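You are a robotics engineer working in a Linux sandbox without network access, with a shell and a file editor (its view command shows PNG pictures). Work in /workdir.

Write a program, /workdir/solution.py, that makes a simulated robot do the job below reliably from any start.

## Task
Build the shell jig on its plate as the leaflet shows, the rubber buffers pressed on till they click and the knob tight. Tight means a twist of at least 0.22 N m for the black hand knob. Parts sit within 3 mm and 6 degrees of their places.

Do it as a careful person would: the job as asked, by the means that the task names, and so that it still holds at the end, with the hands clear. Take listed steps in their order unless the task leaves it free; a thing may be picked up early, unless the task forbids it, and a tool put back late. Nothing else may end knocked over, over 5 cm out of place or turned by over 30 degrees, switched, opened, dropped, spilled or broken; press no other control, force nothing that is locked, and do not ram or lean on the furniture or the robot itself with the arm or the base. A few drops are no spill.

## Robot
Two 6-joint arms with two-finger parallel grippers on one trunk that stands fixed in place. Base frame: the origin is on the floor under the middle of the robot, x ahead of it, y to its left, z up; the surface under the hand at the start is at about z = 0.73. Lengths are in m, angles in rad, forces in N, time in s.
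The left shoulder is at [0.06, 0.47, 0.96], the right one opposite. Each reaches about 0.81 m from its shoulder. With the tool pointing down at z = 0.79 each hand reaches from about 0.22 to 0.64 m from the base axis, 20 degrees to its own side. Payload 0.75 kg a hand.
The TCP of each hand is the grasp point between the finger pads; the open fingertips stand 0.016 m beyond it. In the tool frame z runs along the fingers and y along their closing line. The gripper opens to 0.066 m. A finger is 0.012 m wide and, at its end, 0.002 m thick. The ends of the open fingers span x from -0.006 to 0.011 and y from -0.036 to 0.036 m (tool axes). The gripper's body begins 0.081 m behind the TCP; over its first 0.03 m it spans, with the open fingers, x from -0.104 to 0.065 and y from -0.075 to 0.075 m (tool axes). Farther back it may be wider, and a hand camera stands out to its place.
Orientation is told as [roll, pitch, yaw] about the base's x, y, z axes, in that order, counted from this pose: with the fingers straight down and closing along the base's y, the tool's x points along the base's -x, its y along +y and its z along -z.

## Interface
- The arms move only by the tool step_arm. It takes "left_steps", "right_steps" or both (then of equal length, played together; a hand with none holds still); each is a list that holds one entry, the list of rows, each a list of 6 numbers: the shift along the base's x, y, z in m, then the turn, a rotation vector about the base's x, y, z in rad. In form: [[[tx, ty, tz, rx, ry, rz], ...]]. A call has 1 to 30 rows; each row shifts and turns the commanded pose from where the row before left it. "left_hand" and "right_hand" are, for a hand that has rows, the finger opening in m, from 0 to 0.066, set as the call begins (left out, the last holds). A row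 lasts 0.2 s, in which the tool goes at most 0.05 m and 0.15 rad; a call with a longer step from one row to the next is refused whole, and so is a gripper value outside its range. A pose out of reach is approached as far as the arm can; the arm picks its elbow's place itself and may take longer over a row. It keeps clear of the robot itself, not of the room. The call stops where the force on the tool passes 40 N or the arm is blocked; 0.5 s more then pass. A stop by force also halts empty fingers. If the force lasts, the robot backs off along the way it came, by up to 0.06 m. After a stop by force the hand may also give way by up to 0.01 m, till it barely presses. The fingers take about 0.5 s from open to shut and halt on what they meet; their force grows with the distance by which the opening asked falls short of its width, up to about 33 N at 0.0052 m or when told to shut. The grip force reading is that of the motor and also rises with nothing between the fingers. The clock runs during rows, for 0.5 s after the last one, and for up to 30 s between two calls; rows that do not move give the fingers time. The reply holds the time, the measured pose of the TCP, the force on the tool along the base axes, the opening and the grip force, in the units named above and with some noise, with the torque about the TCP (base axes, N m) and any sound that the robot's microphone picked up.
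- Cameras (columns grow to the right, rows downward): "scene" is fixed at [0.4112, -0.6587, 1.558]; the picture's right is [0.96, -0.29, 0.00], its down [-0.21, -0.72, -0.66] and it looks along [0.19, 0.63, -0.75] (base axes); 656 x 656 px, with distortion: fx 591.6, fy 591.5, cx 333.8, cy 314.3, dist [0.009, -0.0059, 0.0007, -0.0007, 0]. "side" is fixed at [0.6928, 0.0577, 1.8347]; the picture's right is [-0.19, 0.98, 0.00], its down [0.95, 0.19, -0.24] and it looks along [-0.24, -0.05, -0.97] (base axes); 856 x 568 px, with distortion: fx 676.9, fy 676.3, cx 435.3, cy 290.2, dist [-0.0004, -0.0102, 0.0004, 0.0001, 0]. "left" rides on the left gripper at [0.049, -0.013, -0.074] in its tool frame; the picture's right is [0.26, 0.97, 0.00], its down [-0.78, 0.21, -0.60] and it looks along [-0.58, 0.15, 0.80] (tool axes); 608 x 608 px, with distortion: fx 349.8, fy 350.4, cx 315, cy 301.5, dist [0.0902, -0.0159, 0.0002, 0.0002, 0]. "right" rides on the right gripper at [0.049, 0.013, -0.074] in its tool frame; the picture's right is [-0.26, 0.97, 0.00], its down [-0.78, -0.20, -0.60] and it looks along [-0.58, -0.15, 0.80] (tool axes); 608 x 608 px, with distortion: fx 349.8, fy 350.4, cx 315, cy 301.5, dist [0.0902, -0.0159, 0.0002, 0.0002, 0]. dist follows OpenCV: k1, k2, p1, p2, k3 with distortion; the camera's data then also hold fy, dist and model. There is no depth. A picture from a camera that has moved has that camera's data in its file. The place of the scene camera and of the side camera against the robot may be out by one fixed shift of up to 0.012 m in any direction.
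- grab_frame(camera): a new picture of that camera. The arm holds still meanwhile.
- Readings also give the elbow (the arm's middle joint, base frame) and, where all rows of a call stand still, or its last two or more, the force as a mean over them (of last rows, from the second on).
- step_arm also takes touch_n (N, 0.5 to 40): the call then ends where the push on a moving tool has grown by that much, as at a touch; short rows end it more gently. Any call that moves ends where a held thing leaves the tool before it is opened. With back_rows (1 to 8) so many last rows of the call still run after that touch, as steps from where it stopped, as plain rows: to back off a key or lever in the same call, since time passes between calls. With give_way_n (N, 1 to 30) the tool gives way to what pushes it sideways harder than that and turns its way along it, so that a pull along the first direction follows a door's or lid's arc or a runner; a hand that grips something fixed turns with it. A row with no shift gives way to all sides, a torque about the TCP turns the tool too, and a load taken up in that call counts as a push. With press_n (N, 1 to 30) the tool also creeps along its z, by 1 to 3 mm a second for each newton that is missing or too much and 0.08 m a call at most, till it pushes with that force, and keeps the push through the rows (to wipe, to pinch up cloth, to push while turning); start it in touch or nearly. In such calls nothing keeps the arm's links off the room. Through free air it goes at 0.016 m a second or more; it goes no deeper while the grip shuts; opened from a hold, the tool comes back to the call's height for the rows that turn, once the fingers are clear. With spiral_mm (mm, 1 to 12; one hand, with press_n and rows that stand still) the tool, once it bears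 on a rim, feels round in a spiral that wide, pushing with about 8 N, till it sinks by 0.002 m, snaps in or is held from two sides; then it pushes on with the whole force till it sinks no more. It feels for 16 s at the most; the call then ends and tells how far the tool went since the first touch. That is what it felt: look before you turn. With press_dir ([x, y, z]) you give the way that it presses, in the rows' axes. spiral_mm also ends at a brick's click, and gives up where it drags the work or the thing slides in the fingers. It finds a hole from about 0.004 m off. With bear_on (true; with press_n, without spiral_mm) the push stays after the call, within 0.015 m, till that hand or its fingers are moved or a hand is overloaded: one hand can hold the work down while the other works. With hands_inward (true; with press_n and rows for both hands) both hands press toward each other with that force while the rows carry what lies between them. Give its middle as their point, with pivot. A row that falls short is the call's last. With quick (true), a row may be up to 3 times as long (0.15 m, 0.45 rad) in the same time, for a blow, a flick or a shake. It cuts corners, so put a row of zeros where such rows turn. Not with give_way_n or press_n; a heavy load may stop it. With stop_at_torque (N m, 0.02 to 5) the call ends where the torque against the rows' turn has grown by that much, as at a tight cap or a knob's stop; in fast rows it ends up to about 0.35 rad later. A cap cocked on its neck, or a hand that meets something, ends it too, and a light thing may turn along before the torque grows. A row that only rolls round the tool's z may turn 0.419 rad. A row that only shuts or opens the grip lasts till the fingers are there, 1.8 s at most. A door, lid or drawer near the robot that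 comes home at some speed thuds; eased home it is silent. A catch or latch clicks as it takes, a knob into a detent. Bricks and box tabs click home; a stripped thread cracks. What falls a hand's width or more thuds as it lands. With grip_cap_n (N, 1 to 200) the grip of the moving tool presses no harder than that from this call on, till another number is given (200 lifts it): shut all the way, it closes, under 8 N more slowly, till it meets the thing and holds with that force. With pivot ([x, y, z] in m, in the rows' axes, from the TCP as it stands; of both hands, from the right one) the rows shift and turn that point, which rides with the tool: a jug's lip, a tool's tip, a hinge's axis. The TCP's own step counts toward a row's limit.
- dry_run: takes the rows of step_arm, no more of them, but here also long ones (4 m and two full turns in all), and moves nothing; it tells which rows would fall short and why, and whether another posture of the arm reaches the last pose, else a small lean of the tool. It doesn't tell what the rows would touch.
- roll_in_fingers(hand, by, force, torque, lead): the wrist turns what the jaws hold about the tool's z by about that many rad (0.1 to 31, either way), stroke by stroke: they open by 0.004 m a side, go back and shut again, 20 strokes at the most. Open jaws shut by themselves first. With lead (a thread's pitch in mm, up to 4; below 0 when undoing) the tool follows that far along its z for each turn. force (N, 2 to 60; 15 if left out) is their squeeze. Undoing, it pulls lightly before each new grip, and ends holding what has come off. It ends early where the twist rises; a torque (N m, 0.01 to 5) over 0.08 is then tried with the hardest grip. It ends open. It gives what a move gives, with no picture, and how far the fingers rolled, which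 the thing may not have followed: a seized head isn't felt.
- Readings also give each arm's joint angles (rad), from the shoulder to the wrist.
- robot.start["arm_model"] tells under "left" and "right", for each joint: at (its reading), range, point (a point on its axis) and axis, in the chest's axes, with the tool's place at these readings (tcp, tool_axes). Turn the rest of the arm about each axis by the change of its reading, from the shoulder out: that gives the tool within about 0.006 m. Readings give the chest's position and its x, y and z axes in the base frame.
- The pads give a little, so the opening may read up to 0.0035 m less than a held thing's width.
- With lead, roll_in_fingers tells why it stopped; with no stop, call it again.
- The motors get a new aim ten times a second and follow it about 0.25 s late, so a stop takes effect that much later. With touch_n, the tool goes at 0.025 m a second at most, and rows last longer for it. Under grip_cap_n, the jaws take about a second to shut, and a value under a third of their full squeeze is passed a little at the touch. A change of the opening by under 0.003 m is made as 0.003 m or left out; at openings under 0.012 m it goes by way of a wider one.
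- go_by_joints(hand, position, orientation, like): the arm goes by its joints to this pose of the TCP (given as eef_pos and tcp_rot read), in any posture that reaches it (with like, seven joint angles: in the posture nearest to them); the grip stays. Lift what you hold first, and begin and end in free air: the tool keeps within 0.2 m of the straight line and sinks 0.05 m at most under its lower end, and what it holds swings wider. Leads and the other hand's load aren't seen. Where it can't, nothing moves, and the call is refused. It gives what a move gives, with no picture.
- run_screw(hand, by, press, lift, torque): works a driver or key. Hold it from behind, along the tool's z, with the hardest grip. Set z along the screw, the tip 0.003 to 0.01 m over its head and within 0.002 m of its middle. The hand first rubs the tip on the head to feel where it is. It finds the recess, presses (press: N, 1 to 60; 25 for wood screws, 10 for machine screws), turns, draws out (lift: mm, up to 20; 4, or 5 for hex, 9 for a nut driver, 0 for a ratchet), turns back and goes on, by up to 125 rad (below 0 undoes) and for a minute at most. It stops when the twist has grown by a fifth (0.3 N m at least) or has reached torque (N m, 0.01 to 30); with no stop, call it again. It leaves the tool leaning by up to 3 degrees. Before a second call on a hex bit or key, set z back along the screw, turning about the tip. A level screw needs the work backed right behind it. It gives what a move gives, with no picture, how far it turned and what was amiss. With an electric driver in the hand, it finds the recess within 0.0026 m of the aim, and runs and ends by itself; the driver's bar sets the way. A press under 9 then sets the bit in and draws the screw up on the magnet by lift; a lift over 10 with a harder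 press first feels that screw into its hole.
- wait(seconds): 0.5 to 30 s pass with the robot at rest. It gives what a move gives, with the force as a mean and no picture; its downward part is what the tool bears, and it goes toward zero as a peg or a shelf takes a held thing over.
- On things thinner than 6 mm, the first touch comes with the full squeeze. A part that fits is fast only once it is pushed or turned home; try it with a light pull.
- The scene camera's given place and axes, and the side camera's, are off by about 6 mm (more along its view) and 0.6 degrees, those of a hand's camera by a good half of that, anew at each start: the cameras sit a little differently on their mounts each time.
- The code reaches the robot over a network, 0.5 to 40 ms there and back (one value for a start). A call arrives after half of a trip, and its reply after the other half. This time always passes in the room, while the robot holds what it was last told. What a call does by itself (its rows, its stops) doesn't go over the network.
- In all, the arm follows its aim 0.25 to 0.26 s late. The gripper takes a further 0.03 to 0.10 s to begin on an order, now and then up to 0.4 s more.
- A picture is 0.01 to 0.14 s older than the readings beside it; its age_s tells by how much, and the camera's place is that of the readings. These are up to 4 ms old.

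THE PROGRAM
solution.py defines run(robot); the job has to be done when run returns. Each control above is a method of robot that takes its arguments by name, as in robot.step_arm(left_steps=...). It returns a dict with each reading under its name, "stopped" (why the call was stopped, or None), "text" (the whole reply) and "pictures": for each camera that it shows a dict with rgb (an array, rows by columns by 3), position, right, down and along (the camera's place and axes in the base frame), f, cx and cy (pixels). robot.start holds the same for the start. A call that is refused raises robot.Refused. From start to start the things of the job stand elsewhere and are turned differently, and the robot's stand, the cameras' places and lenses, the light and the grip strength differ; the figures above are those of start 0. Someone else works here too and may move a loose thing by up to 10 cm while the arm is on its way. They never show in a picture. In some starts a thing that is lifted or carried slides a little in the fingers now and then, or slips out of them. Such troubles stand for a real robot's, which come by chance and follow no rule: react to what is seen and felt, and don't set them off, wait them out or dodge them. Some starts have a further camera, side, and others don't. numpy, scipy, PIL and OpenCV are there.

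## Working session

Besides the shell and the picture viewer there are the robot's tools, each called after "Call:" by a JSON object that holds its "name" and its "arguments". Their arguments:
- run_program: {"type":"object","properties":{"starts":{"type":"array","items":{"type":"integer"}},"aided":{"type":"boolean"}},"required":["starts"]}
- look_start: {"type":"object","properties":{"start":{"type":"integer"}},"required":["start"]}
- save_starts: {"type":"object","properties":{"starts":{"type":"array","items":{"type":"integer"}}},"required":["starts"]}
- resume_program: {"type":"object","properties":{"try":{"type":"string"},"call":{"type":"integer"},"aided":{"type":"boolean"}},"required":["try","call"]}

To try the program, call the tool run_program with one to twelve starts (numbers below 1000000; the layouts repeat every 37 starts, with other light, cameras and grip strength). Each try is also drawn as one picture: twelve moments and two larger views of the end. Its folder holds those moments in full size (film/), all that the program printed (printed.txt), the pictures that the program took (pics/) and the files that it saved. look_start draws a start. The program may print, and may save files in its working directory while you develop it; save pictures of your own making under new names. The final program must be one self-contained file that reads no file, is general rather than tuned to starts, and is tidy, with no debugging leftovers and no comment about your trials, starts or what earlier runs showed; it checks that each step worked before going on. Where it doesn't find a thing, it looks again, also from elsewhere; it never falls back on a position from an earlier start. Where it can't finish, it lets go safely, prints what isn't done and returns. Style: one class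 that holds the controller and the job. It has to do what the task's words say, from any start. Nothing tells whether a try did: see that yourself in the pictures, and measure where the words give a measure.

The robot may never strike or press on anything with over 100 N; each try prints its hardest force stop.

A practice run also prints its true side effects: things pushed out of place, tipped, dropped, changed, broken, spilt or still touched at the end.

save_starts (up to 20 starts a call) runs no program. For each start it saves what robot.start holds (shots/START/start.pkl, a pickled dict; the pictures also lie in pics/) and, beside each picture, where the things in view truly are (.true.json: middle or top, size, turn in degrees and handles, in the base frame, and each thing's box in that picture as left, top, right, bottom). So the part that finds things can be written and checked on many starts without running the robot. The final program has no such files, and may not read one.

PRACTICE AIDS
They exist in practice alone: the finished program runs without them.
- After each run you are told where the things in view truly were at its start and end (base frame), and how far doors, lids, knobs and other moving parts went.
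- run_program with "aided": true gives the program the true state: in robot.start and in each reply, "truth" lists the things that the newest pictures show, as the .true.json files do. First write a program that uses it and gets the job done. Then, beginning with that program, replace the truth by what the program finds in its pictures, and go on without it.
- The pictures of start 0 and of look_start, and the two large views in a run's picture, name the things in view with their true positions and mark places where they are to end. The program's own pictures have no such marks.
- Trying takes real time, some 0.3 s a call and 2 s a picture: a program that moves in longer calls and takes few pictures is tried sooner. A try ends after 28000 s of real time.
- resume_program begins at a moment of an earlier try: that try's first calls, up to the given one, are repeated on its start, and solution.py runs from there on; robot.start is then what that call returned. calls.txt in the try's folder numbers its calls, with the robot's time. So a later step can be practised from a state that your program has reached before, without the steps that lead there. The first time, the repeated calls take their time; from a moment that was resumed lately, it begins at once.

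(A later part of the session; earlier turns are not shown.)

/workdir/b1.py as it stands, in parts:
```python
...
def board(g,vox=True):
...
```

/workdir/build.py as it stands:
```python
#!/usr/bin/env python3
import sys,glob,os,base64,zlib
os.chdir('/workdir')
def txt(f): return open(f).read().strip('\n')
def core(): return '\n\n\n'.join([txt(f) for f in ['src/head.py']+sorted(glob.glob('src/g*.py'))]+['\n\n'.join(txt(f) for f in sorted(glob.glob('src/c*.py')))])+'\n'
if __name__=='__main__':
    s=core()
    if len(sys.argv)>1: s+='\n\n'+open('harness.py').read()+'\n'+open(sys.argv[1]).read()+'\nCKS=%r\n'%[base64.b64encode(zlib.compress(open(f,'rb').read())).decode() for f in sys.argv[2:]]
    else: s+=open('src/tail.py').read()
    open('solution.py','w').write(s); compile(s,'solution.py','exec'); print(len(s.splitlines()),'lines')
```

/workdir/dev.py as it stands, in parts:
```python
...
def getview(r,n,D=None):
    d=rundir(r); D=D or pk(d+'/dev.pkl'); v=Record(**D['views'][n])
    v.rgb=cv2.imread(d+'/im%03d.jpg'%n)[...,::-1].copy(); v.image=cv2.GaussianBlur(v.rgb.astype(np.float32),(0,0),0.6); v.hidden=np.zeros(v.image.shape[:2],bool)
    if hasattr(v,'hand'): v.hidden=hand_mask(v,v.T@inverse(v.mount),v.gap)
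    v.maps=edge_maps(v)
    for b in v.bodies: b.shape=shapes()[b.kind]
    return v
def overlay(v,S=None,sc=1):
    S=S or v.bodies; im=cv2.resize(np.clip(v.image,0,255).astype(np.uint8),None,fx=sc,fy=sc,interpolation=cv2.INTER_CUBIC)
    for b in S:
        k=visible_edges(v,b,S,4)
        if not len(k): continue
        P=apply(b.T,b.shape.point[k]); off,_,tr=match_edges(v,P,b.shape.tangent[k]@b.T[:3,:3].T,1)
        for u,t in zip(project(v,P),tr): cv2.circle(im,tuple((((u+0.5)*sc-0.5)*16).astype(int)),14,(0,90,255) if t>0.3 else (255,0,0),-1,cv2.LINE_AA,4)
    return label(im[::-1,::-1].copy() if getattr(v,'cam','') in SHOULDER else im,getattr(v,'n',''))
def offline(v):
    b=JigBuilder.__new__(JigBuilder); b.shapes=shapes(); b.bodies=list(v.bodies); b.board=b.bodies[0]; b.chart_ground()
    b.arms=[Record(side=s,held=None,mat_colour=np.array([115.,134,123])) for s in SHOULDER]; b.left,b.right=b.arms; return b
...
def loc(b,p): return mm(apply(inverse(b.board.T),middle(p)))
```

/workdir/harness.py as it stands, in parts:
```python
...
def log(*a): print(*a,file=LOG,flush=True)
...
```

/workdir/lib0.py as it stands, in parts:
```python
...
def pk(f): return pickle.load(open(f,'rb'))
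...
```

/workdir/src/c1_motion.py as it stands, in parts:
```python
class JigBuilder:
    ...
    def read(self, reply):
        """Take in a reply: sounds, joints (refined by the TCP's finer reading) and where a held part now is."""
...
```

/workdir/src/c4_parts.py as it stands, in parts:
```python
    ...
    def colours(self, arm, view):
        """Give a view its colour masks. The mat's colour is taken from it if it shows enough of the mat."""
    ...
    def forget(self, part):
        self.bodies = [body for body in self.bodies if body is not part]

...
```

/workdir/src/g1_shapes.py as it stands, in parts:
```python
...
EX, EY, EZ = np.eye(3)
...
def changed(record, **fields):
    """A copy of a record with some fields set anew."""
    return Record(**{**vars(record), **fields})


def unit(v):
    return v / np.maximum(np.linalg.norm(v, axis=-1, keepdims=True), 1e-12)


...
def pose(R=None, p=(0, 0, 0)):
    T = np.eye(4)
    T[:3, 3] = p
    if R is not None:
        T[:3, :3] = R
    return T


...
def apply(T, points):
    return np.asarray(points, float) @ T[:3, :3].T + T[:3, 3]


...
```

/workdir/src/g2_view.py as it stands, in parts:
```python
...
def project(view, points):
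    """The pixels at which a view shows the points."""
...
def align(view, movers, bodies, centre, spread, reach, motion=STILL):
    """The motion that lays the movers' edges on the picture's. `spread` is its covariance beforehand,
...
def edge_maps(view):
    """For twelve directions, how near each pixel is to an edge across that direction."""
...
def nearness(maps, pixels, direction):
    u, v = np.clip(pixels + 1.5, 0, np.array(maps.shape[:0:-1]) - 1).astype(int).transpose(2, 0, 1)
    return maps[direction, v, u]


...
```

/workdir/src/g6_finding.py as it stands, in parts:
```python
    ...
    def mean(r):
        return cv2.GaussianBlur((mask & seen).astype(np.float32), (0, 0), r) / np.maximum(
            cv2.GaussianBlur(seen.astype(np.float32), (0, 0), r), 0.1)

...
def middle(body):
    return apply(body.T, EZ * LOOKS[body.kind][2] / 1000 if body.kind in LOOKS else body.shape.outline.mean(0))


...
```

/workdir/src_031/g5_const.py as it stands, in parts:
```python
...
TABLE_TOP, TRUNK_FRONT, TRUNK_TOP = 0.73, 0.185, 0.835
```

View /workdir/v/a.png

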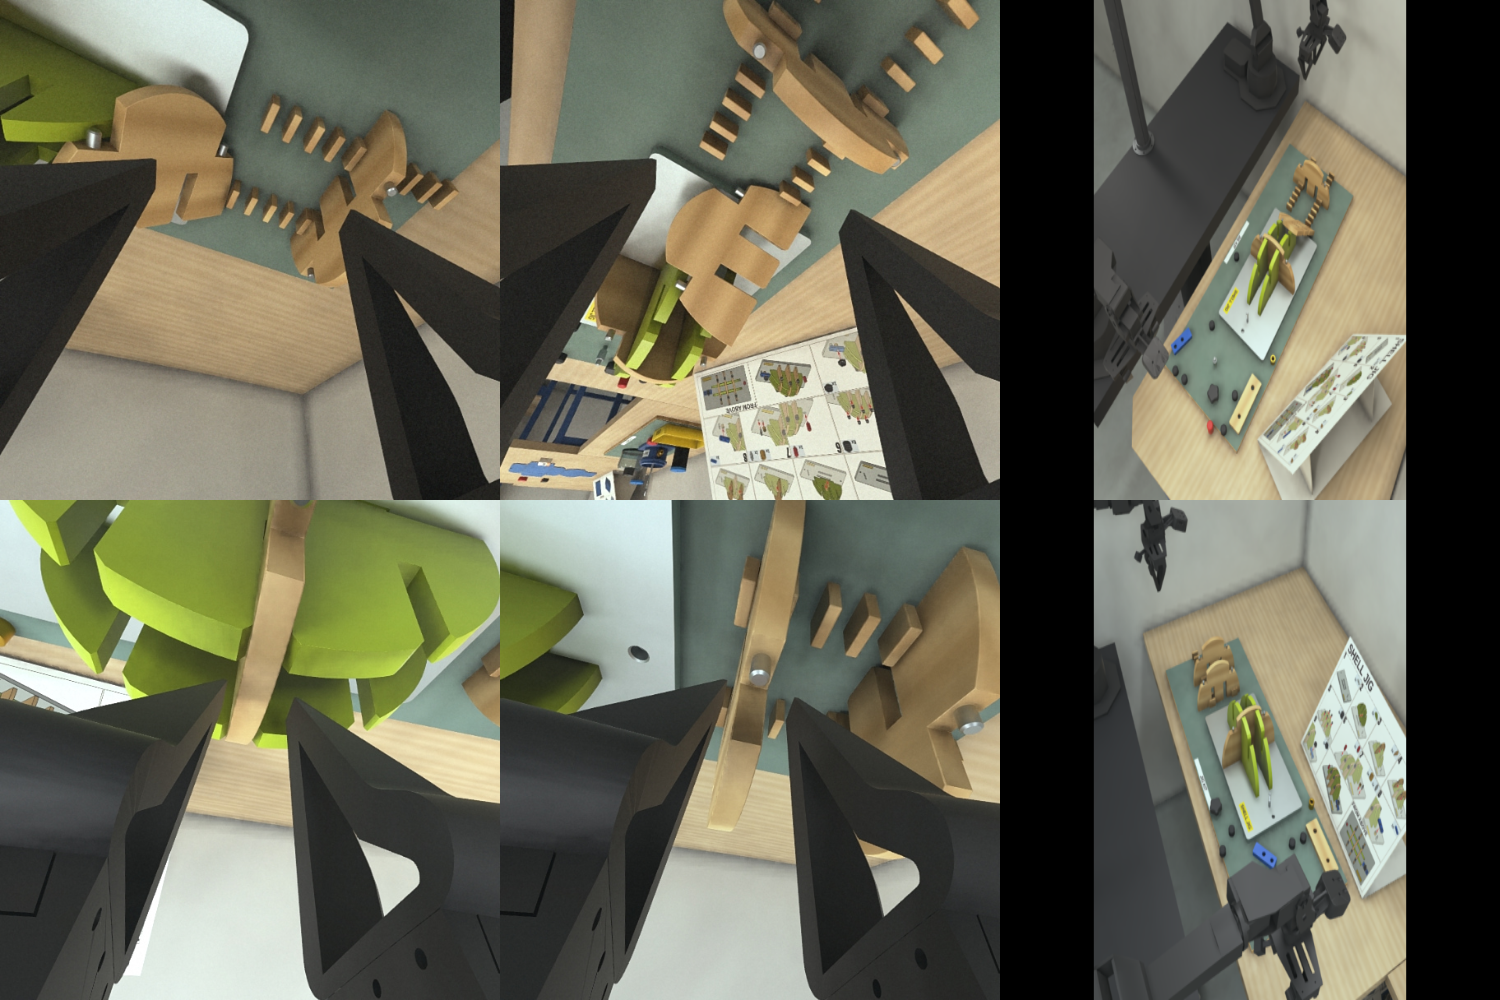

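```bash
cd /workdir
cat > t.py <<'E'
from dev import *
d='runs/029_start172'; D=pk(d+'/dev.pkl'); ims=[]
for n in (33,34,35,20):
    v=getview(d,n,D); b=offline(v); b.colours(b.left,v); print(b.left.mat_colour)
    red, green, blue = np.log(np.maximum(cv2.GaussianBlur(v.image, (0, 0), 1.0), 3) / b.left.mat_colour).transpose(2, 0, 1)
    light, warm, lush = (red + green + blue) / 3, red - blue, green - (red + blue) / 2
    wood=(warm>0.45)&(lush<0.1)&(lush>-0.35); lime=(lush>0.25)&(warm>0.4)
    im=np.clip(v.image,0,255).astype(np.uint8); m=im.copy(); m[wood]=(255,0,0); m[lime]=(0,0,255)
    ims.append(cv2.resize(np.vstack([im,m]),(400,800)))
    k=warm>0.4; H=np.histogram2d(warm[k],lush[k],[np.arange(0.4,2.5,0.2),np.arange(-0.4,1.3,0.1)])[0]; print((H/100).round().astype(int))
cv2.imwrite('v/a.png',np.hstack(ims)[...,::-1])
E
python3 t.py
```

```text
[80.143715 88.480385 76.21549 ]
[[  0   0   0 123   9  29  36   0   0   0   0   0   0   0   0   0]
 [  0   0   0   0   1   3  25 102   0   0   0   0   0   0   0   0]
 [  0   0   0   0   0   0   7  16  85   0   0   0   0   0   0   0]
 [  0   0   0   0   0   0   0   7  25  97   0   0   0   0   0   0]
 [  0   0   0   0   0   0   0   0   0   3   1   0   0   0   0   0]
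 [  0   0   0   0   0   0   0   0   0   0   0   0   0   0   0   0]
 [  0   0   0   0   0   0   0   0   0   0   0   0   0   0   0   0]
 [  0   0   0   0   0   0   0   0   0   0   0   0   0   0   0   0]
 [  0   0   0   0   0   0   0   0   0   0   0   0   0   0   0   0]
 [  0   0   0   0   0   0   0   0   0   0   0   0   0   0   0   0]]
[89.8435   98.937805 87.68782 ]
[[  0   0   0 341 105   2   1   0   0   0   0   0   0   0   0   0]
 [  0   0   0 139 187   0   4   1   0   0   0   0   0   0   0   0]
 [  0   0   0   0   0   0   0   6   2   0   0   0   0   0   0   0]
 [  0   0   0   0   0   0   0   0   8   6   0   0   0   0   0   0]
 [  0   0   0   0   0   0   0   0   0   4   0   0   0   0   0   0]
 [  0   0   0   0   0   0   0   0   0   0   0   0   0   0   0   0]
 [  0   0   0   0   0   0   0   0   0   0   0   0   0   0   0   0]
 [  0   0   0   0   0   0   0   0   0   0   0   0   0   0   0   0]
 [  0   0   0   0   0   0   0   0   0   0   0   0   0   0   0   0]
 [  0   0   0   0   0   0   0   0   0   0   0   0   0   0   0   0]]
[85.0897   95.36081  84.191345]
[[  0   1   1 619  15  14   0   0   0   0   0   0   0   0   0   0]
 [  0   0   0 282  26   3   5   3   0   0   0   0   0   0   0   0]
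 [  0   0   0   0   1   0   0   1   0   0   0   0   0   0   0   0]
 [  0   0   0   0   0   0   0   0   1   0   0   0   0   0   0   0]
 [  0   0   0   0   0   0   0   0   0   0   0   0   0   0   0   0]
 [  0   0   0   0   0   0   0   0   0   0   0   0   0   0   0   0]
 [  0   0   0   0   0   0   0   0   0   0   0   0   0   0   0   0]
 [  0   0   0   0   0   0   0   0   0   0   0   0   0   0   0   0]
 [  0   0   0   0   0   0   0   0   0   0   0   0   0   0   0   0]
 [  0   0   0   0   0   0   0   0   0   0   0   0   0   0   0   0]]
[ 97.51281 109.49266  96.35942]
[[  1   2   1 415  28  38   1   0   0   0   0   0   0   0   0   0]
 [  1   0   0   8   5   4  13  12   0   0   0   0   0   0   0   0]
 [  0   0   0   0   1   0   0   2   0   0   0   0   0   0   0   0]
 [  0   0   0   0   0   0   0   0   0   0   0   0   0   0   0   0]
 [  0   0   0   0   0   0   0   0   0   0   0   0   0   0   0   0]
 [  0   0   0   0   0   0   0   0   0   0   0   0   0   0   0   0]
 [  0   0   0   0   0   0   0   0   0   0   0   0   0   0   0   0]
 [  0   0   0   0   0   0   0   0   0   0   0   0   0   0   0   0]
 [  0   0   0   0   0   0   0   0   0   0   0   0   0   0   0   0]
 [  0   0   0   0   0   0   0   0   0   0   0   0   0   0   0   0]]
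```

View /workdir/v/a.png

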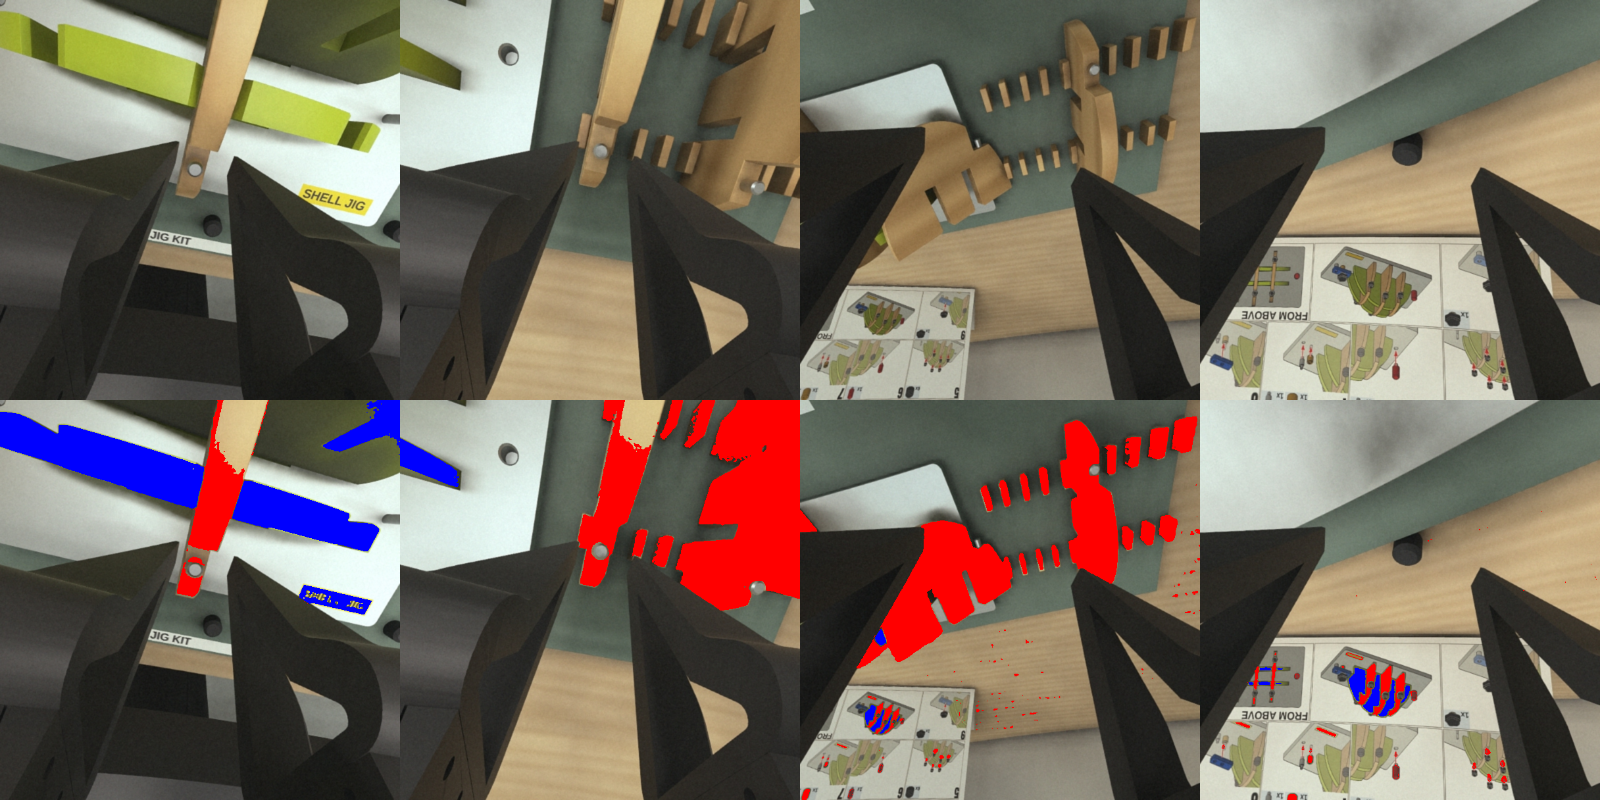

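```bash
cd /workdir && cat > fr.py <<'E'
def poses_of_face(view, rib, colour, spot, count=3000):
    """Likely poses of a rib that lies anyhow near a spot. Many guesses climb, by ever smaller random steps,
    toward a coarse picture's edges that have the rib's colour on their inner side; the worst drop out."""
    coarse = changed(view, image=view.image[::3, ::3], hidden=view.hidden[::3, ::3], f=view.f / 3, centre=view.centre / 3)
    maps, colour = edge_maps(coarse), np.pad(colour[::3, ::3], 1)[None]
    centre = rib.outline.mean(0)
    k = np.nonzero((rib.point[:, 1] < -0.0059) & (np.abs(rib.tangent[:, 1]) < 0.1))[0][::6]
    rim, tangent = rib.point[k] - centre, rib.tangent[k]
    inner = rim - 0.005 * (rib.one[k] + rib.two[k] + EY)

    def merits(R, p):
        here, onward, inside = (project(coarse, (points @ R.transpose(0, 2, 1) + p[:, None]).reshape(-1, 3))
                                .reshape(len(p), -1, 2) for points in (rim, rim + 0.001 * tangent, inner))
        along = onward - here
        direction = np.round(np.arctan2(along[..., 0], -along[..., 1]) * 12 / np.pi).astype(int) % 12
        facing = (R[:, :, 1] * unit(p - view.T[:3, 3])).sum(1).clip(0, 0.6)
        low = (p[:, 2] + (R[:, 2] @ rim.T).min(1) - TABLE_TOP).clip(-1, 0)
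        return facing * ((nearness(maps, here, direction) + 0.2) * nearness(colour, inside, 0)).mean(1) + 5 * low

    random = np.random.default_rng(0)
    R = Rotation.random(count, random).as_matrix()
    p = np.r_[spot[:2], TABLE_TOP + 0.08] + random.uniform(-1, 1, (count, 3)) * (0.12, 0.12, 0.07)
    best = merits(R, p)
    for size in np.geomspace(1, 0.08, 100):
        steps = size * random.normal(size=(len(p), 6)) * (random.random((len(p), 6)) < 0.5)
        tried = Rotation.from_rotvec(0.35 * steps[:, :3]).as_matrix() @ R, p + 0.025 * steps[:, 3:]
        merit = merits(*tried)
        R[merit > best], p[merit > best] = tried[0][merit > best], tried[1][merit > best]
        best = np.maximum(best, merit)
        keep = np.argsort(-best)[:max(int(0.96 * len(p)), 40)]
        R, p, best = R[keep], p[keep], best[keep]
    return [pose(axes, at - axes @ centre) for axes, at in zip(R, p)], best
E
cat > t.py <<'E'
from dev import *
exec(open('fr.py').read())
d='runs/029_start172'; D=pk(d+'/dev.pkl'); ims=[]
for n in (35,36,37,38,39,40):
    v=getview(d,n,D); b=offline(v); b.colours(b.left,v)
    red, green, blue = np.log(np.maximum(cv2.GaussianBlur(v.image, (0, 0), 1.0), 3) / b.left.mat_colour).transpose(2, 0, 1)
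    light, warm, lush = (red + green + blue) / 3, red - blue, green - (red + blue) / 2
    wood=(warm>0.35)&(lush<0.1)&(lush>-0.35)&~v.hidden
    rib=[x for x in b.bodies if x.kind=='low rib'][0]; b.forget(rib)
    t=time.time(); Ts,sc=poses_of_face(v,rib.shape,wood,apply(b.board.T,(0,0.15,0))); t1=time.time()-t
    F=[]
    for T in Ts[:12]:
        r=changed(rib,T=T); f=align(v,[r],b.bodies+[r],middle(r),np.diag([0.1]*3+[0.01]*3)**2,10); r.T=f.motion@T; r.score=f.score; r.count=f.count; F.append(r)
    r=max(F,key=lambda r:r.score**2*r.count)
    print(n,'%.1f %.1f'%(t1,time.time()-t),sc[:12].round(2),[round(x.score,2) for x in F],r.count,loc(b,r),r.T[:3,1].round(2))
    ims.append(cv2.resize(overlay(v,[r]),(500,500)))
cv2.imwrite('v/a.png',np.vstack([np.hstack(ims[:3]),np.hstack(ims[3:])])[...,::-1])
E
python3 t.py
```

```text
35 1.8 2.1 [0.48 0.48 0.46 0.46 0.46 0.46 0.46 0.45 0.45 0.45 0.44 0.44] [np.float64(0.37), np.float64(0.34), np.float64(0.72), np.float64(0.73), np.float64(0.72), np.float64(0.73), np.float64(0.31), np.float64(0.72), np.float64(0.3), np.float64(0.32), np.float64(0.74), np.float64(0.29)] 345 [  8.9 139.1  58.1] [ 0.07 -0.72 -0.69]
36 1.4 1.8 [0.38 0.38 0.38 0.38 0.36 0.36 0.36 0.36 0.36 0.36 0.36 0.36] [np.float64(0.44), np.float64(0.67), np.float64(0.7), np.float64(0.67), np.float64(0.18), np.float64(0.73), np.float64(0.18), np.float64(0.17), np.float64(0.22), np.float64(0.25), np.float64(0.15), np.float64(0.25)] 380 [  9.3 139.5  58.7] [ 0.09 -0.72 -0.69]
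37 1.4 1.8 [0.57 0.57 0.57 0.57 0.56 0.56 0.56 0.56 0.56 0.55 0.55 0.55] [np.float64(0.74), np.float64(0.74), np.float64(0.75), np.float64(0.74), np.float64(0.74), np.float64(0.73), np.float64(0.73), np.float64(0.73), np.float64(0.75), np.float64(0.73), np.float64(0.73), np.float64(0.6)] 424 [  8.9 139.5  59.2] [ 0.06 -0.71 -0.7 ]
38 2.5 3.3 [0.49 0.48 0.47 0.47 0.47 0.47 0.47 0.46 0.46 0.46 0.45 0.45] [np.float64(0.33), np.float64(0.72), np.float64(0.36), np.float64(0.4), np.float64(0.72), np.float64(0.71), np.float64(0.31), np.float64(0.25), np.float64(0.73), np.float64(0.32), np.float64(0.29), np.float64(0.3)] 345 [  9.  139.1  58.2] [ 0.07 -0.72 -0.69]
39 2.5 3.4 [0.39 0.38 0.38 0.37 0.37 0.37 0.37 0.36 0.36 0.36 0.36 0.36] [np.float64(0.7), np.float64(0.7), np.float64(0.67), np.float64(0.68), np.float64(0.18), np.float64(0.23), np.float64(0.22), np.float64(0.71), np.float64(0.2), np.float64(0.21), np.float64(0.2), np.float64(0.24)] 385 [  9.3 139.5  58.6] [ 0.09 -0.72 -0.69]
40 2.7 3.4 [0.57 0.57 0.56 0.56 0.56 0.56 0.56 0.55 0.55 0.54 0.54 0.54] [np.float64(0.75), np.float64(0.73), np.float64(0.72), np.float64(0.73), np.float64(0.75), np.float64(0.64), np.float64(0.74), np.float64(0.74), np.float64(0.73), np.float64(0.72), np.float64(0.54), np.float64(0.74)] 419 [  9.  139.2  58.8] [ 0.07 -0.71 -0.7 ]
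```

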